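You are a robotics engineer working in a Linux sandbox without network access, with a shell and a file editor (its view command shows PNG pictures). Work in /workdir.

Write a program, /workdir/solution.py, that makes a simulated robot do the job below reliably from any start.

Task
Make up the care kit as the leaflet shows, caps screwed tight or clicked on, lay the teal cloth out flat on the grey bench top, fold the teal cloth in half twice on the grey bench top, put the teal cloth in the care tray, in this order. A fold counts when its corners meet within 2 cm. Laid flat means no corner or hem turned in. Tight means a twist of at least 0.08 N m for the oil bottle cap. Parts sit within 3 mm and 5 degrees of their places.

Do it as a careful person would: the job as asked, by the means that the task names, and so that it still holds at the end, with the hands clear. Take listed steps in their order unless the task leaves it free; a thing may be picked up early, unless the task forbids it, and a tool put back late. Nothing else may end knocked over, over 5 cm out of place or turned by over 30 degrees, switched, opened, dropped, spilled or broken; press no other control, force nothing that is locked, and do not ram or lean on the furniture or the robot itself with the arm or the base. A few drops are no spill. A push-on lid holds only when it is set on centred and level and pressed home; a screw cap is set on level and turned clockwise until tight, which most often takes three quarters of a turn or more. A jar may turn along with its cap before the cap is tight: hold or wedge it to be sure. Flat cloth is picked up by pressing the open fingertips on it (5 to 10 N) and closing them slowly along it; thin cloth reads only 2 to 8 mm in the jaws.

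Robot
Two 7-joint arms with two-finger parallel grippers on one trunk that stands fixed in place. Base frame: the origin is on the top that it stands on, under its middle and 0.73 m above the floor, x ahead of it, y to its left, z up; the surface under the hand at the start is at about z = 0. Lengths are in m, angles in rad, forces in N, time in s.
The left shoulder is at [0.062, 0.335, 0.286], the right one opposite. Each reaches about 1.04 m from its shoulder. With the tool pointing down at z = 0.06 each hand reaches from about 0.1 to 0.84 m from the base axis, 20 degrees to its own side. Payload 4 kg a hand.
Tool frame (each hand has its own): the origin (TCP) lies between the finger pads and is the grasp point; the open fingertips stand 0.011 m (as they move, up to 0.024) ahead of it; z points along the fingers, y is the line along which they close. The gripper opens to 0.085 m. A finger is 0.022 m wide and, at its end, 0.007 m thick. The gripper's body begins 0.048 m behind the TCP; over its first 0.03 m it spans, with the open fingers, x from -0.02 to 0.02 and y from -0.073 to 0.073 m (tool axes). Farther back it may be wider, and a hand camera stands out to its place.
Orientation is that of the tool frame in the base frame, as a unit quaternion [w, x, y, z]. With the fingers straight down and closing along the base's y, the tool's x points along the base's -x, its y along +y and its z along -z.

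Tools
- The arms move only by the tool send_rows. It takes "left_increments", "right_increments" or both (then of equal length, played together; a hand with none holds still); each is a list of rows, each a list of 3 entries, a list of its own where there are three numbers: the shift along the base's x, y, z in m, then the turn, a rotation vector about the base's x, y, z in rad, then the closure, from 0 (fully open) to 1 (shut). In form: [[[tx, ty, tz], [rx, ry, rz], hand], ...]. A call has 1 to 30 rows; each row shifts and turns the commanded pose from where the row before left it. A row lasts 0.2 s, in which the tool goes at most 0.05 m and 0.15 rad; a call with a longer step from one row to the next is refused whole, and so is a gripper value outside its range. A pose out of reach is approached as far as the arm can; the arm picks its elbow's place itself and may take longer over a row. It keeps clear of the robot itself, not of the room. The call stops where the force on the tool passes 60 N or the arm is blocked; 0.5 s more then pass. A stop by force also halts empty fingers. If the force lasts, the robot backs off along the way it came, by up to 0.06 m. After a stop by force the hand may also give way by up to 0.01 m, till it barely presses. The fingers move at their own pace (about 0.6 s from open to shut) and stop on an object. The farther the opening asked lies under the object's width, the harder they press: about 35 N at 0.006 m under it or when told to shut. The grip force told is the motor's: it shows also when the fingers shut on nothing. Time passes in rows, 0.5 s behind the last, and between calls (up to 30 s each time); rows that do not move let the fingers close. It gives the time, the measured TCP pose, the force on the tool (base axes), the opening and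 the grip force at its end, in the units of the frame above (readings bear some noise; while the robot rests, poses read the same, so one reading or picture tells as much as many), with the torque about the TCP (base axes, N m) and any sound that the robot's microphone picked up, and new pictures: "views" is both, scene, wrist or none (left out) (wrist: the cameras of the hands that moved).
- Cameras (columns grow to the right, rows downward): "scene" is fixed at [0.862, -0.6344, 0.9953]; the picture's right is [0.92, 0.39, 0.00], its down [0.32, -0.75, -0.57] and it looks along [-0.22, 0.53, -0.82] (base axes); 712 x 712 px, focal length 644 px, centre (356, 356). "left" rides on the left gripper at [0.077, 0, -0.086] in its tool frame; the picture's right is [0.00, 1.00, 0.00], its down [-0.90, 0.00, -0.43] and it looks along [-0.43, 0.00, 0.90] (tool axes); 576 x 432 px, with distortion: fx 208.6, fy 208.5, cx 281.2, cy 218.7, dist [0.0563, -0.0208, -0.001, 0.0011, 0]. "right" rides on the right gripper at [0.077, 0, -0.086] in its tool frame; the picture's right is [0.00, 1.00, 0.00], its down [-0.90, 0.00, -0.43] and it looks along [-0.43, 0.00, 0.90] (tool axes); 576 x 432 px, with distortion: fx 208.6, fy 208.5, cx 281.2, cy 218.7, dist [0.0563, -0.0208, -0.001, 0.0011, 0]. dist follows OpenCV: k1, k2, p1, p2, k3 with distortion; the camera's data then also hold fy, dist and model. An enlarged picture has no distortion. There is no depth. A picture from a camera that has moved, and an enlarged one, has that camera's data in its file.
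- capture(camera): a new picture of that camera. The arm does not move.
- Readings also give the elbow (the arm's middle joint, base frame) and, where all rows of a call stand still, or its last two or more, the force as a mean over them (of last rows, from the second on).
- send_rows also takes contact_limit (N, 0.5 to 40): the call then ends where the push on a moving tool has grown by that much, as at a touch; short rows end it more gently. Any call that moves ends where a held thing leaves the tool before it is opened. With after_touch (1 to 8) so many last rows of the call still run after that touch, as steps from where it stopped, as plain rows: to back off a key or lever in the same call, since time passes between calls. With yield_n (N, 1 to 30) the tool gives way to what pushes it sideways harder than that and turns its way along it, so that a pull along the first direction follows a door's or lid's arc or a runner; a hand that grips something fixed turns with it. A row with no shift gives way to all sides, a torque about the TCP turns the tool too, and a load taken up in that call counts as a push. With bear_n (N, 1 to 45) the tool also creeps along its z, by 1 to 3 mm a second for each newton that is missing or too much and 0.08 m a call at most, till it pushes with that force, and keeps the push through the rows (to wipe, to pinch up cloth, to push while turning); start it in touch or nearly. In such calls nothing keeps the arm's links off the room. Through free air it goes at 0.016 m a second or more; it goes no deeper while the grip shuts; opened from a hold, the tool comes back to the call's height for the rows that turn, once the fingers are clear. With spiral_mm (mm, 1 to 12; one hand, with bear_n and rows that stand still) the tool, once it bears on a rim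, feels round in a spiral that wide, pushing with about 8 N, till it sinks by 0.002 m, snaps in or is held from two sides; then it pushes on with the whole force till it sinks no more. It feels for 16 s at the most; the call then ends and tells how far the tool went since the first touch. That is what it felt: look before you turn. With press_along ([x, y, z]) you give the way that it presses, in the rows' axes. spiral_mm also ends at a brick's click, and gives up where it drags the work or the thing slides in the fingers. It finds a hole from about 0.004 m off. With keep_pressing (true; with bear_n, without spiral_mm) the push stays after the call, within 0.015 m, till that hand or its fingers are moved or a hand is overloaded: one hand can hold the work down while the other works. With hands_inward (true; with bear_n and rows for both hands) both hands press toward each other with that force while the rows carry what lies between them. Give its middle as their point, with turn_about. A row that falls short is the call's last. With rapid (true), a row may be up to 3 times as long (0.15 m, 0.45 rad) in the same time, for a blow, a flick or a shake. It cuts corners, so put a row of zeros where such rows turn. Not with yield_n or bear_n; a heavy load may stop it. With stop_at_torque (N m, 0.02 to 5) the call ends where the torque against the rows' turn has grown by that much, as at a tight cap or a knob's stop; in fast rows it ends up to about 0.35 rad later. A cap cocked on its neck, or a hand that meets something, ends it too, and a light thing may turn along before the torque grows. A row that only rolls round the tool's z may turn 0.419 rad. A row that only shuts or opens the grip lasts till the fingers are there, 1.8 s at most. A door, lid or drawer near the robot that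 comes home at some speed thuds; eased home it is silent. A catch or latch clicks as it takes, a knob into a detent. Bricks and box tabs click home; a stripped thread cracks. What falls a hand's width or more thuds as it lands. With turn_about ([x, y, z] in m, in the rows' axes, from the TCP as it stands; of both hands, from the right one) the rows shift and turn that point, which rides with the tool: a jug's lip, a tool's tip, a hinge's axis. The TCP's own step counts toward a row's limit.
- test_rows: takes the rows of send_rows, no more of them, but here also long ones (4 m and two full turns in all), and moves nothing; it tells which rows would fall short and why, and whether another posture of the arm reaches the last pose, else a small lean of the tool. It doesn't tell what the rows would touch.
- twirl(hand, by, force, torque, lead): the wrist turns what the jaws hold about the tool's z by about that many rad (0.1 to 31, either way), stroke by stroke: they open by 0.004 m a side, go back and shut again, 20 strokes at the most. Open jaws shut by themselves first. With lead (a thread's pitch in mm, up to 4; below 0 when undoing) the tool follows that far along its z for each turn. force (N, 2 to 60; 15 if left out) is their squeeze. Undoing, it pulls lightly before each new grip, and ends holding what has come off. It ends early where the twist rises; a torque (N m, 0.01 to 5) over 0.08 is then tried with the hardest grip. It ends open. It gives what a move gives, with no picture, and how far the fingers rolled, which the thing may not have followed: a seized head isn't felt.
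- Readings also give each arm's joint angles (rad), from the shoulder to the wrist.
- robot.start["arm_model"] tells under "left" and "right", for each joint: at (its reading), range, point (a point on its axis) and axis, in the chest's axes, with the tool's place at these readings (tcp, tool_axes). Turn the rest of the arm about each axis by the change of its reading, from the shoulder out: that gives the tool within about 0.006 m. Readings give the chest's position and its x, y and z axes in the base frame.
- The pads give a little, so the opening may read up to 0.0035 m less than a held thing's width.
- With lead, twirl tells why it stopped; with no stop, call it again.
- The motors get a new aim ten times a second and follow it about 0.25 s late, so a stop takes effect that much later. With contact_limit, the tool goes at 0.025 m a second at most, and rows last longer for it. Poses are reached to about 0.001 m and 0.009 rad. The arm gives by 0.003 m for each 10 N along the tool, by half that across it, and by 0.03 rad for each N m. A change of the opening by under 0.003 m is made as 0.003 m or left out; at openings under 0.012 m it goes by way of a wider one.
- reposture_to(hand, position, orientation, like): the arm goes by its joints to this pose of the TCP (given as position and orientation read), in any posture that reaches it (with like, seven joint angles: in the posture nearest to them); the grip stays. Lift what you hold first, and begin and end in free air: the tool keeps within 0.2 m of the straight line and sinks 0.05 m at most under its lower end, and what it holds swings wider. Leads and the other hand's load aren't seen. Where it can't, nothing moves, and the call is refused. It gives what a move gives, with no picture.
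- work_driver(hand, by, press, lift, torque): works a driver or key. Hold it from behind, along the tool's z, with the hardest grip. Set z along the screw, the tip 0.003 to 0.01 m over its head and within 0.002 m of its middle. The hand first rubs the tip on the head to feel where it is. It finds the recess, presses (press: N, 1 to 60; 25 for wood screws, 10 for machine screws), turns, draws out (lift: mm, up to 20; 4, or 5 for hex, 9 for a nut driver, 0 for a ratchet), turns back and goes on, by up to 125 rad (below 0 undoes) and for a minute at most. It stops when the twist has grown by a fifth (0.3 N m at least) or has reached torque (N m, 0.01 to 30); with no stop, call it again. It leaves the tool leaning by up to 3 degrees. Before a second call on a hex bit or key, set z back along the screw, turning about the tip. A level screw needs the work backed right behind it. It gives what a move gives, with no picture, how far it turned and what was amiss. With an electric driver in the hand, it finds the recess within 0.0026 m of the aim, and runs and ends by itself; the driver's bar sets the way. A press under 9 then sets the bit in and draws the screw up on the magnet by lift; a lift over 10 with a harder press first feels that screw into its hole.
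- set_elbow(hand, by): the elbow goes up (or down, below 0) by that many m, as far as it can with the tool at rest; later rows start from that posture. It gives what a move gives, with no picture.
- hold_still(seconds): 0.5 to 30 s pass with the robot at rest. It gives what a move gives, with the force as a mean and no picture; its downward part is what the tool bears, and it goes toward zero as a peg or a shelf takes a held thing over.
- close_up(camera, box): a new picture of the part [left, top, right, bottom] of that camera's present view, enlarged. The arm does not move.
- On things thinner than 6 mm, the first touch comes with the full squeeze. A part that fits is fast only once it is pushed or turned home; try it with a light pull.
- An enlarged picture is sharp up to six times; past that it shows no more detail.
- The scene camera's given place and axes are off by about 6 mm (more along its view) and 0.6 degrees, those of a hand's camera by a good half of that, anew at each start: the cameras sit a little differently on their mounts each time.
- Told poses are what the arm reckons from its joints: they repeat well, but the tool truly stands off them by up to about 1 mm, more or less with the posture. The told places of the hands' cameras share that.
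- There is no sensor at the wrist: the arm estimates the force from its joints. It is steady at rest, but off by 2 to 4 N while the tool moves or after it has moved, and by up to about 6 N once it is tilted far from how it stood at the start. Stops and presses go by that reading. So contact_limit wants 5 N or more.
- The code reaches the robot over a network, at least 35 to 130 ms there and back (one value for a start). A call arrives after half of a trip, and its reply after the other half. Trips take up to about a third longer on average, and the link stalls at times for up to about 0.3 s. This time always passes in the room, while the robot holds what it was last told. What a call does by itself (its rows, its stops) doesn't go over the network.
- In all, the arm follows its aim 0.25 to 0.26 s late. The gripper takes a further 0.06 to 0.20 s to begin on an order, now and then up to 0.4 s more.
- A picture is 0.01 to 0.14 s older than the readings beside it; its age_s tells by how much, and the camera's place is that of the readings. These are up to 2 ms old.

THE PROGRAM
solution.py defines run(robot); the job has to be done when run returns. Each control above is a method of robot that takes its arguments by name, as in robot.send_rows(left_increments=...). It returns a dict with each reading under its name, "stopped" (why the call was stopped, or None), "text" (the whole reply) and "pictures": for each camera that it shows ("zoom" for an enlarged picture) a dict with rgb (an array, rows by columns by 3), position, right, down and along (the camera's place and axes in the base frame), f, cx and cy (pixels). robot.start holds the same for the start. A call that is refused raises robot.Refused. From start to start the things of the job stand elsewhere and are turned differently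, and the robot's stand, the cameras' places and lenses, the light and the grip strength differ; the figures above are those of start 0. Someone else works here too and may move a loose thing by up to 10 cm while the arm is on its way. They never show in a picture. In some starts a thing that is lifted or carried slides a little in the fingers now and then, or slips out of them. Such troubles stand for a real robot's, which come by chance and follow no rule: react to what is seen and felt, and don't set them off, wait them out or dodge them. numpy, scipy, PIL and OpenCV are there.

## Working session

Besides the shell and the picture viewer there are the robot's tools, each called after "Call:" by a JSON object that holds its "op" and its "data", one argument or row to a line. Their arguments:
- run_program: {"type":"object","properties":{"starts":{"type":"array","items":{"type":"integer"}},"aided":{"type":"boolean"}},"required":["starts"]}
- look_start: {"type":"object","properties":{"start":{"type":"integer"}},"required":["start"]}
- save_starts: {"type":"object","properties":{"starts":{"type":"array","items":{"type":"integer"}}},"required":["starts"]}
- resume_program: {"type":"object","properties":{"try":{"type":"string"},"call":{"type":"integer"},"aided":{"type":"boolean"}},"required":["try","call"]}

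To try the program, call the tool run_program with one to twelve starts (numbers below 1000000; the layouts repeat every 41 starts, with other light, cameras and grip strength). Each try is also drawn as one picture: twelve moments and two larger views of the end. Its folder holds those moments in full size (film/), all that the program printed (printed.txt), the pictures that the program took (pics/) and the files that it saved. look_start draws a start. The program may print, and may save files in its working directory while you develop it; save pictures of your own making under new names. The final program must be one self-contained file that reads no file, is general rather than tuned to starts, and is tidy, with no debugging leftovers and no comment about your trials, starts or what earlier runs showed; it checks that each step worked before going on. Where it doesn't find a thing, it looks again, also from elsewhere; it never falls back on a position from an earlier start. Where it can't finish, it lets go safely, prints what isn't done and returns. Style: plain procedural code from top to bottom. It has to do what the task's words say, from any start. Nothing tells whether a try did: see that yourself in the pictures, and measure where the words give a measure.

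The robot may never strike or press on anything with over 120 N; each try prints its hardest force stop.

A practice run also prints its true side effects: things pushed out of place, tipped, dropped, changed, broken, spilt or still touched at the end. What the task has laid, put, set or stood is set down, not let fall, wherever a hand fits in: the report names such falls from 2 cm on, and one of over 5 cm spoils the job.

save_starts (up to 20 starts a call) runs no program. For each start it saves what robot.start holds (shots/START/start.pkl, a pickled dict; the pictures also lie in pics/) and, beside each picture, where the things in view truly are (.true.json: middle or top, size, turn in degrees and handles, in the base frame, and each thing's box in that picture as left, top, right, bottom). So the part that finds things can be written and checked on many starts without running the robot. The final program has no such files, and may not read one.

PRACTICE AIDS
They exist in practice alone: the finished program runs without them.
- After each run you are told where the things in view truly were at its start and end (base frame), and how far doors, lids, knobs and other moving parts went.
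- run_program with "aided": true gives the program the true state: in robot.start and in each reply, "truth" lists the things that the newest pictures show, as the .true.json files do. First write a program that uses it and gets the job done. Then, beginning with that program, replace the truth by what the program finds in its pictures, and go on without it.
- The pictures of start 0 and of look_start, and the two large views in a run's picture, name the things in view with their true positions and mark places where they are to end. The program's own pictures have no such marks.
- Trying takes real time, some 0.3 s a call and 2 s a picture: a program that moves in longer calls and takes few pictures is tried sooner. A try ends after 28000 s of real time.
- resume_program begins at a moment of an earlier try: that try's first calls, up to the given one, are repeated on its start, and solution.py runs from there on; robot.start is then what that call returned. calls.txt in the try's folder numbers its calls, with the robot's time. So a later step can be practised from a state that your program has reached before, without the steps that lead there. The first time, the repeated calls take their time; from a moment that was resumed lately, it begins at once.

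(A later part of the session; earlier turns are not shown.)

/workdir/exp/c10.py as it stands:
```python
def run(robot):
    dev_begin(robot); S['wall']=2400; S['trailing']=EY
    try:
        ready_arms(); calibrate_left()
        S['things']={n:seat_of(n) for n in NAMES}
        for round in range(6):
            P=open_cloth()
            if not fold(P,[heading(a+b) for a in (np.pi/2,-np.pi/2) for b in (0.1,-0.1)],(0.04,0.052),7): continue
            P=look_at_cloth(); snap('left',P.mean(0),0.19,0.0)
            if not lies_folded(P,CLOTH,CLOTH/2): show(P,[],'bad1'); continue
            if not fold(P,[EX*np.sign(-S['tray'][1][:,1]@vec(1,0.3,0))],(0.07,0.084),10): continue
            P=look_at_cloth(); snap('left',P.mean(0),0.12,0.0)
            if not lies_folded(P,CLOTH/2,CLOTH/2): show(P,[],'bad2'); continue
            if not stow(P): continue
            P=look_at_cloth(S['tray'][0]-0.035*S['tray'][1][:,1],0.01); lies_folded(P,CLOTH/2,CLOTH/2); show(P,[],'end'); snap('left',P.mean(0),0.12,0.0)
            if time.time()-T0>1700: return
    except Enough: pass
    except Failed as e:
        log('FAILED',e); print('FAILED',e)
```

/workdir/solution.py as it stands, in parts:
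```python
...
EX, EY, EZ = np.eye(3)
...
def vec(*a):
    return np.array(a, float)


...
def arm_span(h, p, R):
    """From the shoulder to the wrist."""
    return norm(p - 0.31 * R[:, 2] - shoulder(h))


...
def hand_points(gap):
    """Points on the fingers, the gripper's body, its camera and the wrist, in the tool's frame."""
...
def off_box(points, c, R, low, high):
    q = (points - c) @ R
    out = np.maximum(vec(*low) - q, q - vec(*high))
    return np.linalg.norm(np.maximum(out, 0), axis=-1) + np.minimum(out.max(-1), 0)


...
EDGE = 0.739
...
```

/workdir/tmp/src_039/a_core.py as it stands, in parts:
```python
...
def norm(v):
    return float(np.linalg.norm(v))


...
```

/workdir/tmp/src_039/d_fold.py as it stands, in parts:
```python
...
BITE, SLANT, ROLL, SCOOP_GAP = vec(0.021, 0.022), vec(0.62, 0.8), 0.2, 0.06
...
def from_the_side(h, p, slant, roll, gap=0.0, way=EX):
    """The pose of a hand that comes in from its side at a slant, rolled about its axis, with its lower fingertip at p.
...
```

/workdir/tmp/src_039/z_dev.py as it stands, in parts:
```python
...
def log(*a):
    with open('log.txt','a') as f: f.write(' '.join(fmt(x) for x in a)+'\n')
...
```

```bash
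cd /workdir && for r in 021 022 026 029; do for d in runs/${r}_start*; do grep -h "^TRUTH" $d/log.txt 2>/dev/null | grep -E "fold" | awk -v d=$d '{print d, $0}' | cut -c1-230; done; done | head -70; grep -n "def fold" -A45 exp/c10.py | head -120
```

```text
runs/021_start9 TRUTH 9 fold A1.00 0.99 0.012 pairs [289.0, 291.0, 292.0, 293.0, 412.0, 413.0] ((0.391 -0.178 0.01) (0.684 -0.167 0.005) (0.67 0.125 0.001) (0.379 0.111 0.003))
runs/021_start9 TRUTH 9 fold A0.51 0.51 0.011 pairs [1.0, 5.0, 291.0, 292.0, 296.0, 296.0] ((0.408 0.086 0.005) (0.703 0.057 0.001) (0.703 0.058 0.001) (0.413 0.086 0.007))
runs/022_start17 TRUTH 17 fold 0.040 A0.98 0.97 0.02 pairs [280.0, 280.0, 290.0, 293.0, 385.0, 421.0] ((0.649 -0.193 0.001) (0.656 0.086 0.02) (0.38 0.131 0.005) (0.361 -0.161 0.01))
runs/022_start17 TRUTH 17 fold 0.070 A0.50 0.51 0.015 pairs [11.0, 48.0, 264.0, 269.0, 294.0, 297.0] ((0.394 0.048 0.005) (0.663 0.046 0.002) (0.689 0.086 0.007) (0.399 0.041 0.012))
runs/022_start17 TRUTH 17 fold 0.084 A0.48 0.49 0.018 pairs [12.0, 45.0, 253.0, 262.0, 283.0, 291.0] ((0.393 0.041 0.005) (0.655 0.046 0.002) (0.681 0.083 0.007) (0.402 0.037 0.012))
runs/022_start25 TRUTH 25 fold 0.040 A1.00 0.99 0.012 pairs [279.0, 280.0, 290.0, 292.0, 397.0, 409.0] ((0.658 -0.205 0.007) (0.383 -0.157 0.001) (0.411 0.121 0.012) (0.698 0.084 0.001))
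runs/022_start25 TRUTH 25 fold 0.070 A0.51 0.5 0.015 pairs [2.0, 8.0, 285.0, 287.0, 289.0, 291.0] ((0.7 0.058 0.001) (0.414 0.081 0.009) (0.41 0.084 0.015) (0.698 0.059 0.002))
runs/022_start25 TRUTH 25 fold 0.084 A0.47 0.48 0.023 pairs [8.0, 8.0, 267.0, 274.0, 275.0, 281.0] ((0.695 0.05 0.001) (0.422 0.079 0.009) (0.416 0.08 0.014) (0.688 0.053 0.003))
runs/022_start4 TRUTH 4 fold 0.040 A0.97 0.97 0.02 pairs [275.0, 278.0, 293.0, 293.0, 401.0, 404.0] ((0.706 0.112 0.004) (0.429 0.093 0.02) (0.428 -0.181 0.001) (0.721 -0.181 0.001))
runs/022_start4 TRUTH 4 fold 0.056 A0.50 0.5 0.02 pairs [4.0, 25.0, 277.0, 278.0, 293.0, 294.0] ((0.699 0.06 0.005) (0.423 0.077 0.02) (0.406 0.075 0.002) (0.7 0.058 0.002))
runs/022_start6 TRUTH 6 fold 0.040 A0.99 1.0 0.009 pairs [291.0, 291.0, 292.0, 294.0, 412.0, 415.0] ((0.402 -0.193 0.001) (0.694 -0.186 0.008) (0.683 0.108 0.005) (0.392 0.098 0.006))
runs/022_start6 TRUTH 6 fold 0.056 A0.50 0.51 0.014 pairs [6.0, 8.0, 292.0, 293.0, 294.0, 294.0] ((0.394 0.043 0.001) (0.687 0.072 0.001) (0.686 0.077 0.004) (0.395 0.048 0.007))
runs/026_start0 TRUTH 0 fold 0.040 A0.99 1.0 0.008 pairs [291.0, 293.0, 293.0, 294.0, 413.0, 415.0] ((0.401 0.12 0.001) (0.375 -0.172 0.003) (0.665 -0.198 0.001) (0.694 0.094 0.006))
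runs/026_start0 TRUTH 0 fold 0.058 A0.51 0.51 0.013 pairs [2.0, 7.0, 290.0, 292.0, 294.0, 296.0] ((0.41 0.087 0.002) (0.412 0.087 0.001) (0.704 0.054 0.005) (0.701 0.06 0.008))
runs/026_start11 TRUTH 11 fold 0.040 A0.99 1.0 0.009 pairs [289.0, 293.0, 294.0, 297.0, 412.0, 417.0] ((0.383 -0.181 0.001) (0.676 -0.189 0.001) (0.677 0.108 0.009) (0.388 0.113 0.004))
runs/026_start11 TRUTH 11 fold 0.084 A0.50 0.51 0.012 pairs [7.0, 9.0, 291.0, 293.0, 294.0, 296.0] ((0.406 0.085 0.004) (0.701 0.059 0.001) (0.699 0.06 0.01) (0.41 0.09 0.006))
runs/026_start12 TRUTH 12 fold 0.040 A0.97 0.97 0.01 pairs [289.0, 291.0, 291.0, 294.0, 404.0, 420.0] ((0.415 -0.225 0.001) (0.423 0.064 0.003) (0.717 0.067 0.001) (0.706 -0.224 0.003))
runs/026_start12 TRUTH 12 fold 0.058 A0.51 0.51 0.016 pairs [7.0, 12.0, 287.0, 292.0, 294.0, 299.0] ((0.401 0.027 0.001) (0.692 0.047 0.003) (0.7 0.038 0.001) (0.406 0.022 0.001))
runs/026_start14 TRUTH 14 fold 0.040 A0.99 0.98 0.008 pairs [292.0, 293.0, 293.0, 295.0, 413.0, 417.0] ((0.688 0.119 0.001) (0.695 -0.174 0.001) (0.403 -0.185 0.001) (0.393 0.108 0.005))
runs/026_start14 TRUTH 14 fold 0.084 A0.50 0.5 0.015 pairs [6.0, 6.0, 295.0, 296.0, 296.0, 296.0] ((0.688 0.089 0.002) (0.689 0.083 0.001) (0.394 0.058 0.001) (0.394 0.06 0.007))
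runs/026_start17 TRUTH 17 fold 0.040 A1.00 1.0 0.012 pairs [292.0, 293.0, 293.0, 294.0, 412.0, 417.0] ((0.399 -0.17 0.001) (0.691 -0.172 0.012) (0.697 0.121 0.001) (0.404 0.124 0.004))
runs/026_start17 TRUTH 17 fold 0.084 A0.51 0.51 0.013 pairs [1.0, 9.0, 291.0, 292.0, 295.0, 296.0] ((0.406 0.084 0.001) (0.7 0.057 0.001) (0.701 0.058 0.001) (0.411 0.09 0.005))
runs/026_start25 TRUTH 25 fold 0.040 A1.00 0.98 0.01 pairs [288.0, 288.0, 290.0, 293.0, 407.0, 412.0] ((0.416 -0.179 0.001) (0.704 -0.177 0.002) (0.704 0.116 0.001) (0.414 0.109 0.01))
runs/026_start25 TRUTH 25 fold 0.070 A0.50 0.5 0.013 pairs [8.0, 25.0, 273.0, 278.0, 293.0, 297.0] ((0.701 0.052 0.004) (0.697 0.059 0.003) (0.406 0.089 0.001) (0.424 0.071 0.001))
runs/026_start7 TRUTH 7 fold 0.040 A0.98 0.98 0.008 pairs [279.0, 279.0, 291.0, 295.0, 401.0, 408.0] ((0.7 -0.172 0.001) (0.421 -0.165 0.001) (0.409 0.114 0.008) (0.7 0.123 0.001))
runs/026_start7 TRUTH 7 fold 0.070 A0.50 0.51 0.013 pairs [2.0, 21.0, 284.0, 286.0, 291.0, 293.0] ((0.702 0.059 0.001) (0.418 0.07 0.003) (0.413 0.089 0.01) (0.704 0.059 0.002))
runs/029_start0 TRUTH 0 fold 0.040 A0.98 0.98 0.009 pairs [290.0, 290.0, 291.0, 296.0, 408.0, 418.0] ((0.397 0.118 0.004) (0.388 -0.172 0.003) (0.678 -0.191 0.001) (0.687 0.105 0.005))
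runs/029_start0 TRUTH 0 fold 0.070 A0.50 0.5 0.013 pairs [9.0, 9.0, 290.0, 292.0, 298.0, 300.0] ((0.404 0.087 0.004) (0.406 0.079 0.001) (0.703 0.058 0.002) (0.695 0.06 0.005))
runs/029_start0 TRUTH 0 fold 0.040 A0.96 0.96 0.012 pairs [283.0, 286.0, 286.0, 294.0, 401.0, 411.0] ((0.693 -0.17 0.012) (0.684 0.124 0.002) (0.399 0.103 0.001) (0.41 -0.183 0.004))
runs/029_start0 TRUTH 0 fold 0.070 A0.49 0.49 0.019 pairs [11.0, 19.0, 279.0, 284.0, 284.0, 290.0] ((0.69 -0.056 0.019) (0.696 -0.059 0.001) (0.407 -0.076 0.008) (0.413 -0.085 0.007))
runs/029_start1 TRUTH 1 fold 0.040 A0.99 0.98 0.01 pairs [290.0, 290.0, 293.0, 295.0, 412.0, 414.0] ((0.394 -0.178 0.007) (0.689 -0.176 0.001) (0.685 0.117 0.008) (0.395 0.112 0.002))
runs/029_start1 TRUTH 1 fold 0.070 A0.50 0.5 0.014 pairs [8.0, 15.0, 291.0, 294.0, 295.0, 298.0] ((0.394 0.053 0.001) (0.688 0.073 0.001) (0.69 0.087 0.007) (0.397 0.06 0.003))
runs/029_start1 TRUTH 1 fold 0.040 A0.98 0.98 0.008 pairs [289.0, 293.0, 294.0, 295.0, 409.0, 419.0] ((0.699 -0.177 0.001) (0.71 0.116 0.001) (0.415 0.131 0.006) (0.406 -0.158 0.001))
runs/029_start10 TRUTH 10 fold 0.040 A0.98 0.96 0.014 pairs [288.0, 290.0, 291.0, 292.0, 401.0, 420.0] ((0.403 0.097 0.005) (0.69 0.078 0.014) (0.687 -0.212 0.001) (0.396 -0.194 0.001))
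runs/029_start10 TRUTH 10 fold 0.070 A0.50 0.5 0.015 pairs [9.0, 18.0, 281.0, 289.0, 294.0, 303.0] ((0.406 0.067 0.004) (0.693 0.033 0.015) (0.707 0.034 0.003) (0.414 0.063 0.001))
runs/029_start12 TRUTH 12 fold 0.040 A0.98 0.98 0.007 pairs [287.0, 289.0, 292.0, 295.0, 405.0, 418.0] ((0.394 -0.206 0.001) (0.394 0.081 0.003) (0.686 0.093 0.003) (0.689 -0.196 0.001))
runs/029_start12 TRUTH 12 fold 0.070 A0.49 0.5 0.021 pairs [10.0, 11.0, 286.0, 292.0, 295.0, 302.0] ((0.395 0.021 0.003) (0.404 0.027 0.005) (0.695 0.052 0.003) (0.689 0.044 0.001))
runs/029_start13 TRUTH 13 fold 0.040 A0.97 0.97 0.009 pairs [286.0, 290.0, 290.0, 295.0, 407.0, 414.0] ((0.725 0.048 0.001) (0.727 -0.238 0.001) (0.432 -0.235 0.003) (0.435 0.055 0.001))
runs/029_start13 TRUTH 13 fold 0.070 A0.50 0.5 0.016 pairs [9.0, 13.0, 290.0, 290.0, 296.0, 296.0] ((0.392 -0.112 0.001) (0.686 -0.146 0.001) (0.685 -0.154 0.006) (0.397 -0.124 0.001))
runs/029_start15 TRUTH 15 fold 0.040 A0.99 0.98 0.007 pairs [286.0, 293.0, 294.0, 297.0, 412.0, 415.0] ((0.401 0.115 0.003) (0.687 0.117 0.001) (0.693 -0.18 0.001) (0.399 -0.178 0.001))
runs/029_start15 TRUTH 15 fold 0.070 A0.50 0.5 0.015 pairs [2.0, 3.0, 293.0, 295.0, 296.0, 298.0] ((0.404 0.088 0.003) (0.405 0.086 0.004) (0.697 0.058 0.002) (0.7 0.058 0.001))
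runs/029_start2 TRUTH 2 fold 0.040 A0.99 0.98 0.009 pairs [289.0, 290.0, 292.0, 294.0, 411.0, 412.0] ((0.688 -0.16 0.009) (0.671 0.134 0.007) (0.383 0.116 0.001) (0.399 -0.176 0.001))
runs/029_start2 TRUTH 2 fold 0.070 A0.49 0.5 0.015 pairs [2.0, 9.0, 292.0, 294.0, 297.0, 299.0] ((0.69 0.084 0.001) (0.684 0.086 0.007) (0.392 0.056 0.001) (0.394 0.057 0.001))
runs/029_start2 TRUTH 2 fold 0.040 A0.97 0.96 0.009 pairs [285.0, 292.0, 292.0, 294.0, 408.0, 415.0] ((0.395 -0.171 0.001) (0.39 0.121 0.001) (0.675 0.135 0.001) (0.687 -0.159 0.001))
runs/029_start4 TRUTH 4 fold 0.040 A0.97 0.97 0.008 pairs [288.0, 288.0, 292.0, 293.0, 409.0, 413.0] ((0.378 -0.178 0.001) (0.666 -0.193 0.001) (0.683 0.1 0.001) (0.395 0.114 0.001))
runs/029_start4 TRUTH 4 fold 0.070 A0.49 0.49 0.014 pairs [5.0, 13.0, 285.0, 289.0, 295.0, 299.0] ((0.4 0.081 0.001) (0.694 0.056 0.001) (0.698 0.058 0.002) (0.411 0.088 0.004))
runs/029_start4 TRUTH 4 fold 0.040 A0.98 0.98 0.009 pairs [290.0, 290.0, 291.0, 291.0, 405.0, 417.0] ((0.408 -0.18 0.001) (0.698 -0.159 0.001) (0.684 0.132 0.004) (0.395 0.11 0.001))
runs/029_start4 TRUTH 4 fold 0.070 A0.50 0.5 0.015 pairs [6.0, 20.0, 283.0, 288.0, 295.0, 299.0] ((0.39 0.055 0.001) (0.677 0.072 0.006) (0.687 0.089 0.008) (0.394 0.059 0.004))
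runs/029_start6 TRUTH 6 fold 0.040 A0.98 0.98 0.007 pairs [286.0, 290.0, 293.0, 294.0, 406.0, 417.0] ((0.7 -0.194 0.001) (0.684 0.099 0.001) (0.398 0.093 0.005) (0.406 -0.197 0.007))
runs/029_start6 TRUTH 6 fold 0.040 A0.97 0.97 0.007 pairs [288.0, 289.0, 290.0, 291.0, 408.0, 411.0] ((0.406 -0.175 0.001) (0.696 -0.168 0.001) (0.689 0.123 0.003) (0.401 0.114 0.001))
runs/029_start6 TRUTH 6 fold 0.070 A0.50 0.5 0.015 pairs [8.0, 17.0, 280.0, 288.0, 293.0, 301.0] ((0.409 -0.099 0.002) (0.695 -0.064 0.001) (0.706 -0.051 0.001) (0.417 -0.1 0.002))
runs/029_start7 TRUTH 7 fold 0.040 A0.97 0.97 0.009 pairs [283.0, 283.0, 293.0, 296.0, 402.0, 415.0] ((0.39 0.119 0.001) (0.673 0.126 0.001) (0.701 -0.156 0.001) (0.406 -0.174 0.001))
runs/029_start7 TRUTH 7 fold 0.070 A0.50 0.51 0.012 pairs [7.0, 21.0, 276.0, 281.0, 293.0, 299.0] ((0.404 -0.086 0.002) (0.682 -0.046 0.004) (0.701 -0.055 0.001) (0.41 -0.09 0.003))
runs/029_start7 TRUTH 7 fold 0.040 A0.98 0.97 0.012 pairs [284.0, 286.0, 291.0, 294.0, 404.0, 413.0] ((0.678 0.14 0.005) (0.689 -0.154 0.001) (0.398 -0.163 0.003) (0.393 0.121 0.006))
runs/029_start7 TRUTH 7 fold 0.070 A0.49 0.49 0.018 pairs [5.0, 13.0, 281.0, 287.0, 287.0, 292.0] ((0.697 -0.057 0.001) (0.692 -0.058 0.001) (0.406 -0.086 0.003) (0.411 -0.074 0.005))
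runs/029_start8 TRUTH 8 fold 0.040 A0.97 0.97 0.01 pairs [286.0, 287.0, 290.0, 294.0, 407.0, 411.0] ((0.703 -0.283 0.002) (0.417 -0.276 0.01) (0.419 0.014 0.004) (0.706 0.011 0.001))
runs/029_start8 TRUTH 8 fold 0.070 A0.51 0.5 0.019 pairs [6.0, 22.0, 286.0, 290.0, 297.0, 302.0] ((0.396 -0.06 0.001) (0.407 -0.049 0.016) (0.697 -0.039 0.005) (0.692 -0.038 0.001))
runs/029_start9 TRUTH 9 fold 0.040 A0.98 0.97 0.008 pairs [284.0, 291.0, 292.0, 295.0, 405.0, 416.0] ((0.687 0.14 0.001) (0.693 -0.155 0.001) (0.402 -0.163 0.001) (0.396 0.121 0.007))
runs/029_start9 TRUTH 9 fold 0.040 A1.00 0.99 0.007 pairs [291.0, 291.0, 293.0, 294.0, 410.0, 417.0] ((0.683 -0.178 0.001) (0.389 -0.168 0.001) (0.397 0.125 0.003) (0.688 0.113 0.006))
runs/029_start9 TRUTH 9 fold 0.070 A0.50 0.5 0.019 pairs [11.0, 16.0, 291.0, 293.0, 296.0, 298.0] ((0.401 0.048 0.001) (0.405 0.058 0.001) (0.697 0.082 0.001) (0.696 0.066 0.001))
```

```bash
cd /workdir && cat > dec4.py <<'EOF'
import sys,re,glob,numpy as np
def tup(s): return np.array(eval(s[s.index('(('):s.index('))')+2].replace(') (','),(').replace(' ',',')),float)
def arrs(l): return [np.array(eval(x)) for x in re.findall(r'\[\[.*?\]\]',l)]
def f(a): return '('+' '.join('%3d'%x for x in np.round(a))+')'
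R={0:[],1:[]}
for run in sys.argv[1:]:
  for d in sorted(glob.glob('/workdir/runs/%s_start*'%run),key=lambda d:int(d.split('start')[1])):
    L=open(d+'/log.txt').read().split('\n'); st={}
    for l in L:
        if l.startswith('TRUTH'):
            t=l.split()[2]; C=1000*tup(l)
            if t=='flat': st={'flat':C,'slid':C}
            if t.startswith('slid'): st['slid']=C
            if t=='fold1' and 'laid' in st and 'near' in st:
                H=st['hang']; o=np.argsort(H[:,2]); bot,top=o[:2],o[2:]
                top=top[np.argsort(-H[top,1])]; bot=bot[np.argsort(-H[bot,1])]
                for k in (0,1):
                    a,b=top[k],bot[k]; F=st['flat']; Sd=st['slid']
                    grip=st['clamped'][a]-1000*st['first'][k]; fin=C[a]-C[b]
                    s='%s %3s c%d flat len %3d wid %3d z %2d | slid len %3d over %2d z %3d dy %3d seen %2d used %2d| grip%s drag %3d fin%s %2d'%(run,d.split('start')[1],a,np.linalg.norm(F[a]-F[b]),np.linalg.norm(F[top[0]]-F[top[1]]),F[a,2],np.linalg.norm((Sd[a]-Sd[b])[:2]),Sd[a,0]-739,Sd[a,2],Sd[a,1]-1000*st['first'][k][1],0,1000*st['far0'][k,0]-739,f(grip),(st['laid'][b]-H[b])[0],f(fin),np.linalg.norm(fin))
                    R[k].append((Sd[a,2],s))
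        elif l.startswith('STAGE'): st[l.split()[1]]=tup(l)
        elif l.startswith('FOLD '): st['first']=arrs(l)[0]
        elif l.startswith('EDGE'): st['near0'],st['far0']=arrs(l)[:2]
        elif l.startswith('NEAR'): st['near']=arrs(l)[0]
for k in (0,1):
    print('side',k)
    for _,s in sorted(R[k]): print(s.replace(' seen  0',''))
EOF
python3 dec4.py 037 038 039
```

```text
side 0
037   8 c2 flat len 291 wid 292 z  1 | slid len 281 over 10 z -15 dy  16 used 16| grip(  2   2   0) drag  -9 fin(  8   1  16) 17
039  82 c1 flat len 292 wid 292 z  1 | slid len 279 over  9 z -15 dy  21 used 16| grip( -6   5   4) drag  -1 fin( 16  -8  10) 20
039  93 c0 flat len 287 wid 290 z  3 | slid len 277 over  9 z -14 dy  19 used 15| grip( -4  -2  -2) drag  -2 fin( 20 -12  20) 30
039  91 c1 flat len 294 wid 292 z  1 | slid len 284 over 12 z -13 dy  15 used 18| grip( -2  10   7) drag  -4 fin( 13   0  10) 16
039  95 c2 flat len 287 wid 293 z  1 | slid len 278 over 10 z -12 dy  25 used 16| grip( -2   1   7) drag -10 fin( 10  -8  15) 19
039 108 c0 flat len 290 wid 295 z  3 | slid len 286 over 17 z -12 dy  22 used 19| grip(  0   2   5) drag  -8 fin( 11  -5  11) 16
039  93 c0 flat len 293 wid 290 z  3 | slid len 284 over 11 z -11 dy  21 used 15| grip(  0   7  13) drag  -7 fin( 43  -4  17) 46
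038  41 c1 flat len 289 wid 293 z  1 | slid len 286 over 16 z -10 dy  11 used 16| grip( -2  -1  -2) drag -12 fin( 18  -7  11) 22
038  49 c1 flat len 290 wid 295 z  1 | slid len 284 over  8 z -10 dy  14 used 12| grip( -6   1   1) drag  -7 fin( 14  -6   8) 17
038  68 c2 flat len 288 wid 295 z  3 | slid len 284 over 14 z -10 dy  20 used 15| grip(  4   3   9) drag  -2 fin(  3   0  13) 13
039  84 c2 flat len 293 wid 291 z  1 | slid len 290 over 16 z -10 dy  21 used 15| grip(  6  11  24) drag  -1 fin( -4   7   5)  9
039  85 c2 flat len 291 wid 292 z  1 | slid len 287 over 13 z -10 dy  20 used 15| grip( -2   0   3) drag  -2 fin( -2   0  13) 13
038  60 c1 flat len 295 wid 289 z  1 | slid len 292 over 14 z  -9 dy  16 used 13| grip( -4  13  18) drag  -6 fin(  9  11   0) 14
039 109 c3 flat len 295 wid 293 z  1 | slid len 292 over 18 z  -9 dy  18 used 19| grip(  0  14  23) drag -13 fin( 15   6   3) 16
037  10 c3 flat len 290 wid 296 z  1 | slid len 290 over 17 z  -8 dy  15 used 15| grip(  2   6  10) drag  -6 fin( 10  -1   1) 10
039  88 c1 flat len 290 wid 295 z  1 | slid len 287 over 18 z  -8 dy  19 used 15| grip(  6  -2   1) drag  -1 fin( -3   2   0)  3
039  91 c2 flat len 296 wid 284 z  1 | slid len 292 over 18 z  -8 dy  18 used 18| grip(  2  12  21) drag  -4 fin(  5   6   2)  8
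039 109 c2 flat len 292 wid 295 z  1 | slid len 293 over 18 z  -8 dy  21 used 14| grip(  4   9  23) drag  -3 fin( -4   4   3)  6
039  88 c1 flat len 296 wid 293 z  1 | slid len 294 over 18 z  -7 dy  17 used 18| grip(  2  12  19) drag  -4 fin(  6   0   2)  6
038  60 c3 flat len 292 wid 293 z  1 | slid len 289 over 12 z  -6 dy  16 used 13| grip( -4  10  17) drag -10 fin( 11   5   2) 12
039  87 c3 flat len 290 wid 294 z  1 | slid len 286 over 18 z  -6 dy  17 used 18| grip(  4   7  14) drag  -3 fin( 11  -2   3) 11
039 106 c2 flat len 295 wid 296 z  1 | slid len 292 over 18 z  -6 dy  22 used 19| grip(  6   6  20) drag  -4 fin(  8   3   0)  8
038  65 c3 flat len 290 wid 290 z  1 | slid len 287 over 12 z  -5 dy  15 used 14| grip( -2   6   7) drag -16 fin( 21   0   6) 21
039  82 c3 flat len 288 wid 293 z  2 | slid len 291 over 18 z  -5 dy  19 used 14| grip(  0  10  16) drag  -6 fin(  3  -2   6)  7
037  20 c2 flat len 286 wid 292 z  1 | slid len 285 over 17 z  -4 dy  15 used 14| grip(  6   7  17) drag -12 fin(  3   1   1)  3
039  84 c3 flat len 291 wid 293 z  1 | slid len 289 over 17 z  -4 dy  20 used 15| grip(  4  12  18) drag -10 fin( 11   4   5) 12
039  95 c1 flat len 290 wid 296 z  4 | slid len 284 over 17 z  -4 dy  23 used 20| grip(  6   4   7) drag  -1 fin(  9  -2   0)  9
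039 101 c3 flat len 293 wid 290 z  1 | slid len 292 over 15 z  -4 dy  20 used 15| grip( -6  14  19) drag -10 fin( 17  10   2) 19
037  12 c2 flat len 296 wid 293 z  1 | slid len 295 over 17 z  -3 dy  16 used 15| grip(  2   8  16) drag  -2 fin( -2   0   6)  6
037  23 c3 flat len 292 wid 291 z  1 | slid len 293 over 16 z  -3 dy  17 used 14| grip(  2  11  16) drag  -4 fin(  3   4   0)  5
038  48 c0 flat len 289 wid 294 z  6 | slid len 288 over 15 z  -3 dy  16 used 14| grip(  4   8  14) drag  -2 fin(  2   5   0)  5
038  52 c2 flat len 293 wid 290 z  1 | slid len 293 over 15 z  -3 dy  19 used 14| grip(  2  10  18) drag  -1 fin( -1   6   5)  7
037  16 c3 flat len 289 wid 294 z  1 | slid len 284 over 14 z  -2 dy  19 used 16| grip(  6   9  13) drag  -7 fin(  6   2   3)  7
037  21 c0 flat len 294 wid 288 z  6 | slid len 292 over 14 z  -1 dy  17 used 14| grip(  2   8  17) drag  -4 fin(  2   4   2)  4
038  67 c2 flat len 288 wid 292 z  1 | slid len 285 over 18 z  -1 dy  15 used 19| grip(  2   9  14) drag  -5 fin(  8   2   0)  8
038  67 c2 flat len 289 wid 294 z  3 | slid len 292 over 17 z  -1 dy  16 used 14| grip( -2  13  20) drag  -7 fin(  6  10  -1) 11
038  50 c3 flat len 289 wid 295 z  1 | slid len 288 over 14 z   0 dy  16 used 13| grip(  0   7  11) drag  -7 fin( 12  -1   6) 13
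038  65 c2 flat len 294 wid 289 z  1 | slid len 288 over 15 z   0 dy  20 used 18| grip(  2   9  14) drag   0 fin(  5   6  -2)  8
039 101 c2 flat len 285 wid 293 z  1 | slid len 291 over 18 z   0 dy  19 used 19| grip(  0  13  20) drag   0 fin( -1  -1   0)  1
037  17 c1 flat len 296 wid 289 z  2 | slid len 293 over 18 z   1 dy  18 used 17| grip(  6   9  15) drag  -6 fin(  6  -1   3)  6
038  68 c2 flat len 289 wid 288 z  6 | slid len 289 over 16 z   2 dy  18 used 15| grip(  4   6  10) drag  -2 fin(  4   1   0)  4
037  22 c3 flat len 291 wid 287 z  4 | slid len 286 over 16 z   3 dy  16 used 17| grip(  4   9  12) drag  -2 fin(  2   3   0)  3
037  18 c1 flat len 289 wid 292 z  8 | slid len 287 over 15 z   6 dy  15 used 17| grip( -2  11  16) drag  -7 fin(  6   8   0) 10
038  47 c2 flat len 287 wid 290 z  7 | slid len 288 over 15 z   7 dy  13 used 17| grip( -2  11  15) drag  -2 fin( 12   8   0) 14
038  54 c2 flat len 290 wid 290 z  8 | slid len 288 over 14 z   8 dy  15 used 16| grip( -6  10  14) drag   1 fin( -1   6   0)  6
039  87 c1 flat len 292 wid 292 z  8 | slid len 291 over 16 z   8 dy  16 used 17| grip(  6   6  12) drag  -4 fin(  8  -5   1)  9
037  14 c1 flat len 288 wid 295 z  8 | slid len 288 over 15 z  10 dy  16 used 16| grip(  6   6  11) drag  -1 fin(  4  -1   3)  5
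038  48 c1 flat len 288 wid 294 z 11 | slid len 286 over 13 z  11 dy  13 used 17| grip(-10   9  13) drag  -5 fin( 12   7  -9) 16
038  41 c3 flat len 286 wid 283 z 29 | slid len 282 over  9 z  29 dy   6 used 20| grip(  8   8  16) drag  -5 fin(  6   3   2)  7
side 1
039 106 c1 flat len 289 wid 296 z  1 | slid len 273 over  7 z -21 dy -14 used 16| grip( -8  -4   3) drag  -1 fin( 12  21  10) 26
039 108 c1 flat len 292 wid 295 z  1 | slid len 284 over 16 z -19 dy -18 used 16| grip(  2 -12  15) drag   1 fin( -1   6   8) 10
037  12 c3 flat len 291 wid 293 z  1 | slid len 279 over 11 z -18 dy -18 used 18| grip( -8  -7   8) drag   0 fin( 10  13  11) 19
039  82 c2 flat len 294 wid 293 z  1 | slid len 286 over 15 z -17 dy -21 used 17| grip( -2 -14   8) drag   0 fin(  1   7  12) 13
038  52 c3 flat len 293 wid 290 z  1 | slid len 281 over  9 z -15 dy -16 used 18| grip(-10 -10   7) drag  -4 fin(  2  14  10) 17
039  88 c0 flat len 296 wid 295 z  1 | slid len 286 over 13 z -15 dy -18 used 16| grip(  2 -16  17) drag   0 fin( -4   7  12) 14
037  18 c0 flat len 289 wid 292 z  1 | slid len 287 over 19 z -14 dy -22 used 18| grip(  4 -17  22) drag   0 fin( -3   4   3)  5
038  68 c3 flat len 291 wid 295 z  1 | slid len 289 over 16 z -13 dy -17 used 17| grip( -2 -14  15) drag   1 fin(  0   9   4)  9
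039  95 c3 flat len 293 wid 293 z  1 | slid len 287 over 15 z -13 dy -17 used 19| grip(  0 -11  17) drag   0 fin( -1   6   7)  9
037   8 c3 flat len 293 wid 292 z  1 | slid len 285 over 16 z -12 dy -19 used 19| grip(  0 -14  16) drag   2 fin( -3   9  11) 14
039  88 c0 flat len 291 wid 293 z  1 | slid len 288 over 15 z -12 dy -21 used 16| grip(  2 -16  20) drag   0 fin( -3   6   8) 10
038  48 c0 flat len 290 wid 294 z  1 | slid len 287 over 16 z -11 dy -21 used 16| grip(  0 -17  18) drag  -1 fin(  1   9   5) 10
038  48 c1 flat len 290 wid 294 z  1 | slid len 286 over 14 z -11 dy -20 used 16| grip( -2 -15  13) drag   1 fin( -1  10  11) 14
037  23 c2 flat len 296 wid 291 z  1 | slid len 292 over 16 z -10 dy -21 used 17| grip( -2 -16  17) drag   2 fin( -8   6   2) 10
039  91 c3 flat len 290 wid 284 z  1 | slid len 288 over 18 z -10 dy -18 used 16| grip(  2 -13  15) drag  -1 fin(  3   4   9) 10
039  93 c1 flat len 294 wid 290 z  1 | slid len 290 over 17 z -10 dy -18 used 17| grip(  0 -11  12) drag   0 fin( -4  13   3) 13
037  21 c1 flat len 296 wid 288 z  1 | slid len 294 over 16 z  -8 dy -18 used 16| grip( -2 -18  17) drag   2 fin(  4  12  11) 16
038  41 c2 flat len 290 wid 283 z  1 | slid len 286 over 15 z  -8 dy -20 used 19| grip(  2 -14  15) drag   2 fin( -3  -1   1)  3
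037  22 c2 flat len 293 wid 287 z  1 | slid len 289 over 20 z  -7 dy -20 used 17| grip(  2 -15  17) drag  -1 fin(  0   4   0)  4
039 101 c2 flat len 295 wid 290 z  1 | slid len 293 over 17 z  -7 dy -21 used 18| grip( -4 -19  18) drag   2 fin(  4   6   1)  7
038  67 c3 flat len 291 wid 294 z  1 | slid len 291 over 18 z  -5 dy -19 used 15| grip( -2 -12  16) drag   0 fin( -4   9   2) 10
037  10 c0 flat len 291 wid 296 z  7 | slid len 292 over 19 z  -4 dy -22 used 17| grip( -2 -17  17) drag   0 fin(  3  -5  -2)  6
039  87 c0 flat len 288 wid 294 z  1 | slid len 289 over 21 z  -4 dy -24 used 18| grip(  2 -19  23) drag   0 fin(  4   1  17) 17
037  17 c0 flat len 293 wid 289 z  1 | slid len 294 over 20 z  -3 dy -18 used 17| grip(  2 -16  17) drag   3 fin( -3   1   7)  7
038  60 c2 flat len 292 wid 293 z  1 | slid len 293 over 18 z  -3 dy -22 used 17| grip( -4 -18  18) drag   3 fin( -3   4   4)  6
039  84 c0 flat len 295 wid 293 z  1 | slid len 294 over 20 z  -3 dy -22 used 18| grip(  0 -16  16) drag   1 fin(  0   1   4)  4
038  41 c2 flat len 288 wid 293 z 12 | slid len 292 over 18 z  -2 dy -20 used 18| grip(  0 -17  15) drag   7 fin( -1   5   7)  8
038  49 c2 flat len 294 wid 295 z  1 | slid len 294 over 18 z  -2 dy -20 used 18| grip( -2 -18  15) drag   2 fin(  6   3  12) 13
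038  50 c0 flat len 289 wid 295 z  1 | slid len 291 over 21 z  -2 dy -21 used 19| grip(  2 -16  20) drag   0 fin(  3   3   4)  5
038  54 c1 flat len 293 wid 290 z  1 | slid len 294 over 19 z  -2 dy -24 used 17| grip( -2 -19  19) drag  -5 fin( -1   3   1)  3
039  93 c1 flat len 289 wid 290 z  1 | slid len 291 over 20 z  -2 dy -20 used 17| grip(  2 -16  16) drag  -9 fin( 43   6  25) 50
039  84 c1 flat len 292 wid 291 z  2 | slid len 293 over 21 z  -1 dy -18 used 19| grip( -2 -15  14) drag  -6 fin( -7   4  -5)  9
039  91 c2 flat len 292 wid 292 z  1 | slid len 296 over 21 z  -1 dy -22 used 21| grip( -2 -17  17) drag   0 fin( -2   7   7) 10
039  95 c0 flat len 294 wid 296 z  7 | slid len 296 over 20 z  -1 dy -19 used 18| grip( -4 -19  18) drag   0 fin(  5  -3   0)  5
038  60 c2 flat len 284 wid 289 z  2 | slid len 289 over 19 z   0 dy -21 used 19| grip( -2 -19  16) drag   1 fin(  0  10   3) 10
038  65 c1 flat len 293 wid 289 z  1 | slid len 294 over 18 z   0 dy -18 used 18| grip( -2 -14  13) drag  -2 fin(  9   4   4) 10
039  82 c2 flat len 289 wid 292 z  7 | slid len 294 over 22 z   0 dy -19 used 19| grip(  2 -15  17) drag  -1 fin(  2   2   1)  3
039  85 c1 flat len 283 wid 292 z 10 | slid len 289 over 22 z   1 dy -16 used 21| grip(  2 -11  13) drag  -1 fin(-14  12  -6) 19
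037  14 c0 flat len 289 wid 295 z  6 | slid len 292 over 20 z   2 dy -18 used 19| grip(  0 -16  16) drag   0 fin( -1   2   8)  8
039 101 c3 flat len 290 wid 293 z  2 | slid len 292 over 14 z   3 dy -22 used 16| grip( -8 -18  15) drag  -1 fin(  8   1   3)  8
039 109 c1 flat len 291 wid 295 z  3 | slid len 293 over 19 z   3 dy -19 used 20| grip( -4 -17  16) drag  -2 fin( -8   9   0) 12
037  16 c0 flat len 283 wid 294 z  5 | slid len 285 over 20 z   4 dy -21 used 19| grip( -2 -18  18) drag  -4 fin( -9  -3  -1)  9
038  47 c3 flat len 292 wid 290 z  4 | slid len 294 over 16 z   4 dy -21 used 17| grip( -6 -16  14) drag   0 fin(  1  12   4) 12
039 109 c0 flat len 284 wid 293 z  7 | slid len 287 over 19 z   4 dy -22 used 19| grip( -4 -18  18) drag   2 fin( -3   5   6)  8
038  65 c0 flat len 290 wid 290 z  9 | slid len 293 over 19 z   6 dy -17 used 22| grip( -4 -14  13) drag   3 fin(  6   8   4) 10
039  87 c0 flat len 286 wid 292 z 11 | slid len 292 over 21 z   8 dy -23 used 22| grip(-12 -23  20) drag   0 fin( 20  -2   2) 20
038  67 c1 flat len 287 wid 292 z  9 | slid len 288 over 17 z   9 dy -20 used 20| grip( -4 -16  17) drag   0 fin(  6  10   5) 12
037  20 c1 flat len 284 wid 292 z 12 | slid len 286 over 16 z  13 dy -16 used 17| grip(-10 -16  14) drag   0 fin(  1   5   0)  5
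038  68 c1 flat len 289 wid 288 z 17 | slid len 289 over 14 z  16 dy -13 used 18| grip(-12 -17  15) drag   0 fin( 11   6   1) 12
```

```bash
cd /workdir && for r in 034 035 036 037; do grep -n -A8 "^def folding" tmp/src_$r/d_fold.py | cut -c1-200; grep -n "offset = " tmp/src_$r/d_fold.py | cut -c1-200; done; cat > clear.py <<'EOF'
exec(open('/workdir/solution.py').read())
for h,y,rolls in (('left',0.04,0),('right',-0.21,np.pi),('right',-0.065,np.pi),('right',-0.065,0)):
  for slant in ((0.62,0.7,0.76) if h=='left' else (0.8,)):
    for x in ((0.0155,) if h=='left' else (0.0175,)):
      for z in (0.003,-0.02,-0.028,-0.034):
        p,R,g=from_the_side(h,vec(EDGE+x,y,z),slant,rolls+ROLL,SCOOP_GAP)
        H=hand_points(g); pts=p+H@R.T
        fine=np.vstack([np.linspace(pts[i],pts[i+12],8) for i in range(48)]+[pts[60:]])
        d=off_box(fine,0*EZ,np.eye(3),(0,-1,-1),(0.735,1,0))
        w=p-0.31*R[:,2]
        print(h,slant,x,z,'clear %.1f'%(1000*d.min()),'at',np.round(fine[d.argmin()],3),'z axis',np.round(R[:,2],2),'x axis',np.round(R[:,0],2),'wrist',np.round(w,3),'span %.3f'%arm_span(h,p,R))
EOF
python3 clear.py; grep -h ELBOW runs/039_start8[24]/log.txt
```

```text
71:def folding(first, last):
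72-    """Legs that take the fingertips over in an arc, and legs that then let go and draw the fingers out."""
73-    arc = ((0.09, 0.04, 0.6), (0.25, 0.093, 1.1), (0.43, 0.124, 1.45), (0.61, 0.124, 1.75), (0.79, 0.097, 2.1),
74-           (0.92, 0.055, 2.45), (0.985, 0.018, T["roll1"] - 0.1), (1, 0, T["roll1"]))
75-    over = [both(first + t * (last - first) + height * (EZ - 0.03 * EY * SIDES),
76-                 np.interp(t, (0, 0.25, 0.7, 1), (0.75, T["mid"], T["mid"], T["end"])), ROLLS + roll) for t, height, roll in arc]
77-    out = [both(last + aside * EY * SIDES + z * EZ, T["end"], ROLLS + T["roll1"], 0.02, speed)
78-           for aside, z, speed in (*[(0, 0, 0.12)] * 3, (0.035, 0.003, 0.06), (0.035, 0.09, 0.2))]
79-    return over, out
71:def folding(first, last):
72-    """Legs that take the fingertips over in an arc, and legs that then let go and draw the fingers out."""
73-    arc = ((0.09, 0.04, 0.6), (0.25, 0.093, 1.1), (0.43, 0.124, 1.45), (0.61, 0.124, 1.75), (0.79, 0.097, 2.1),
74-           (0.92, 0.055, 2.45), (0.985, 0.018, T["roll1"] - 0.1), (1, 0, T["roll1"]))
75-    over = [both(first + t * (last - first) + height * (EZ - 0.03 * EY * SIDES),
76-                 np.interp(t, (0, 0.25, 0.7, 1), (0.75, T["mid"], T["mid"], T["end"])), ROLLS + roll) for t, height, roll in arc]
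77-    out = [both(last + aside * EY * SIDES + z * EZ, T["end"], ROLLS + T["roll1"], 0.02, speed)
78-           for aside, z, speed in (*[(0, 0, 0.12)] * 3, (0.035, 0.003, 0.06), (0.035, 0.09, 0.2))]
79-    return over, out
195:        offset = (far - first) * (1, -1, 0) + vec(T["short"], 0, T["land"] + 0.002 * layers) - 0.001 * EY * SIDES
71:def folding(first, last):
72-    """Legs that take the fingertips over in an arc, and legs that then let go and draw the fingers out."""
73-    arc = ((0.09, 0.03, 0.6), (0.25, 0.064, 1.1), (0.41, 0.101, 1.4), (0.52, 0.11, 1.6), (0.63, 0.09, 1.8), (0.79, 0.05, 2.15),
74-           (0.92, 0.018, 2.55), (1, 0, T["roll1"]))
75-    over = [both(first + t * (last - first) + height * (EZ - 0.03 * EY * SIDES),
76-                 np.interp(t, (0, 0.25, 0.7, 1), (0.75, T["mid"], T["mid"], T["end"])), ROLLS + roll) for t, height, roll in arc]
77-    out = [both(last + aside * EY * SIDES + z * EZ, T["end"], ROLLS + T["roll1"], 0.02, speed)
78-           for aside, z, speed in (*[(0, 0, 0.12)] * 3, (0.035, 0.003, 0.06), (0.035, 0.09, 0.2))]
79-    return over, out
195:        offset = (far - first) * (1, -1, 0) + vec(T["short"], 0.004, T["land"] + 0.002 * layers) - 0.001 * EY * SIDES
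71:def folding(first, last, layers):
72-    """Legs that take the fingertips over in an arc, and legs that then let go and draw the fingers out.
73-
74-    A lower arc would drag the cloth along; a higher one would roll the fold past the middle.
75-    """
76-    shares, rolls = (0.09, 0.25, 0.41, 0.52, 0.63, 0.79, 0.92, 0.985, 1), (0.6, 1.1, 1.4, 1.6, 1.8, 2.13, 2.5, 2.77, 2.85)
77-    heights = ((35, 79, 112, 119, 106, 75, 38, 11, 0), (40, 91, 119, 125, 119, 95, 53, 17, 0))[layers - 1]
78-    over = [both(first + t * (last - first) + height / 1000 * (EZ - 0.03 * EY * SIDES),
79-                 np.interp(t, (0, 0.25, 0.7, 1), (0.75, 1.05, 1.05, 0.65)), ROLLS + roll) for t, height, roll in zip(shares, heights, rolls)]
198:        offset = (far - first) * (1, -1, 0) + ((0.008, 0.008, 0.013), (0.0045, 0.006, 0.015))[layers - 1] - 0.001 * EY * SIDES
left 0.62 0.0155 0.003 clear 8.8 at [0.744 0.042 0.001] z axis [ 0.04 -0.58 -0.81] x axis [ 0.98 -0.14  0.15] wrist [0.735 0.207 0.287] span 0.687
left 0.62 0.0155 -0.02 clear 2.9 at [ 0.738  0.098 -0.004] z axis [ 0.08 -0.58 -0.81] x axis [ 0.98 -0.12  0.18] wrist [0.722 0.206 0.263] span 0.674
left 0.62 0.0155 -0.028 clear 0.9 at [0.735 0.064 0.001] z axis [ 0.1  -0.58 -0.81] x axis [ 0.98 -0.1   0.2 ] wrist [0.716 0.206 0.255] span 0.668
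left 0.62 0.0155 -0.034 clear -3.1 at [ 0.732 -0.008 -0.003] z axis [ 0.11 -0.58 -0.81] x axis [ 0.97 -0.1   0.2 ] wrist [0.712 0.206 0.248] span 0.665
left 0.7 0.0155 0.003 clear 8.8 at [0.744 0.041 0.001] z axis [ 0.05 -0.64 -0.76] x axis [ 0.98 -0.12  0.17] wrist [0.732 0.229 0.273] span 0.680
left 0.7 0.0155 -0.02 clear 1.8 at [0.737 0.117 0.   ] z axis [ 0.1  -0.64 -0.76] x axis [ 0.98 -0.09  0.2 ] wrist [0.716 0.228 0.249] span 0.665
left 0.7 0.0155 -0.028 clear -0.2 at [ 0.734  0.068 -0.   ] z axis [ 0.11 -0.64 -0.76] x axis [ 0.97 -0.08  0.21] wrist [0.712 0.228 0.24 ] span 0.662
left 0.7 0.0155 -0.034 clear -4.0 at [ 0.731  0.07  -0.004] z axis [ 0.13 -0.64 -0.76] x axis [ 0.97 -0.07  0.23] wrist [0.706 0.227 0.234] span 0.656
left 0.76 0.0155 0.003 clear 8.8 at [0.744 0.041 0.001] z axis [ 0.07 -0.69 -0.72] x axis [ 0.98 -0.1   0.19] wrist [0.726 0.244 0.261] span 0.672
left 0.76 0.0155 -0.02 clear 1.2 at [ 0.736  0.118 -0.005] z axis [ 0.11 -0.68 -0.72] x axis [ 0.97 -0.07  0.21] wrist [0.712 0.243 0.237] span 0.660
left 0.76 0.0155 -0.028 clear -1.9 at [ 0.733  0.069 -0.002] z axis [ 0.13 -0.68 -0.72] x axis [ 0.97 -0.06  0.23] wrist [0.706 0.243 0.228] span 0.654
left 0.76 0.0155 -0.034 clear -5.5 at [ 0.729  0.072 -0.005] z axis [ 0.15 -0.68 -0.72] x axis [ 0.97 -0.04  0.24] wrist [0.699 0.242 0.221] span 0.649
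right 0.8 0.0175 0.003 clear 10.8 at [ 0.746 -0.211  0.001] z axis [ 0.01  0.72 -0.7 ] x axis [-0.98 -0.13 -0.15] wrist [ 0.747 -0.425  0.253] span 0.695
right 0.8 0.0175 -0.02 clear 7.7 at [ 0.741 -0.24   0.005] z axis [ 0.01  0.72 -0.7 ] x axis [-0.98 -0.13 -0.15] wrist [ 0.747 -0.425  0.23 ] span 0.696
right 0.8 0.0175 -0.028 clear 2.7 at [ 0.737 -0.246  0.001] z axis [ 0.01  0.72 -0.7 ] x axis [-0.98 -0.13 -0.15] wrist [ 0.747 -0.425  0.222] span 0.697
right 0.8 0.0175 -0.034 clear 0.9 at [ 0.736 -0.247 -0.004] z axis [ 0.02  0.72 -0.7 ] x axis [-0.98 -0.12 -0.16] wrist [ 0.744 -0.425  0.216] span 0.694
right 0.8 0.0175 0.003 clear 10.8 at [ 0.746 -0.067  0.001] z axis [ 0.    0.72 -0.7 ] x axis [-0.98 -0.14 -0.14] wrist [ 0.751 -0.28   0.253] span 0.693
right 0.8 0.0175 -0.02 clear 8.0 at [ 0.741 -0.095  0.005] z axis [ 0.    0.72 -0.7 ] x axis [-0.98 -0.14 -0.14] wrist [ 0.751 -0.28   0.23 ] span 0.695
right 0.8 0.0175 -0.028 clear 3.1 at [ 0.738 -0.101  0.002] z axis [ 0.    0.72 -0.7 ] x axis [-0.98 -0.14 -0.14] wrist [ 0.751 -0.28   0.222] span 0.695
right 0.8 0.0175 -0.034 clear 1.9 at [ 0.737 -0.102 -0.003] z axis [ 0.    0.72 -0.7 ] x axis [-0.98 -0.14 -0.14] wrist [ 0.751 -0.28   0.216] span 0.696
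right 0.8 0.0175 0.003 clear 10.8 at [ 0.746 -0.067  0.001] z axis [ 0.    0.72 -0.7 ] x axis [0.98 0.14 0.14] wrist [ 0.751 -0.28   0.253] span 0.693
right 0.8 0.0175 -0.02 clear 8.0 at [ 0.741 -0.095  0.005] z axis [ 0.    0.72 -0.7 ] x axis [0.98 0.14 0.14] wrist [ 0.751 -0.28   0.23 ] span 0.695
right 0.8 0.0175 -0.028 clear 3.1 at [ 0.738 -0.101  0.002] z axis [ 0.    0.72 -0.7 ] x axis [0.98 0.14 0.14] wrist [ 0.751 -0.28   0.222] span 0.695
right 0.8 0.0175 -0.034 clear 1.9 at [ 0.737 -0.102 -0.003] z axis [ 0.    0.72 -0.7 ] x axis [0.98 0.14 0.14] wrist [ 0.751 -0.28   0.216] span 0.696
ELBOW [0.4601, 0.307, 0.415] [1.3, 0.7, 0.8] [0.9, -1.9, 0.4]
ELBOW [0.461, 0.3241, 0.413] [1.5, -0.7, 1.9] [0.4, -2.2, 1.0]
ELBOW [0.4581, 0.2911, 0.4171] [2.5, -0.3, 2.6] [1.3, -0.7, 0.1]
ELBOW [0.46, 0.3179, 0.416] [2.4, -0.5, 2.4] [0.9, -2.5, -0.2]
ELBOW [0.4602, 0.32, 0.4159] [1.6, -0.2, 1.5] [1.6, -1.4, -0.3]
ELBOW [0.4619, 0.3302, 0.4109] [-1.1, -1.3, 1.3] [0.2, -0.5, -0.3]
ELBOW [0.4611, 0.3299, 0.4131] [-0.6, -0.7, 1.4] [-0.9, 0.5, 0.2]
ELBOW [0.4591, 0.302, 0.4181] [-0.7, -0.8, 0.2] [-0.2, 0.5, -0.4]
ELBOW [0.461, 0.3229, 0.4129] [-0.8, 0.4, 1.2] [-0.3, -0.9, -0.8]
ELBOW [0.461, 0.3401, 0.411] [-1.3, -1.1, 0.6] [-0.4, -0.2, 0.6]
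```

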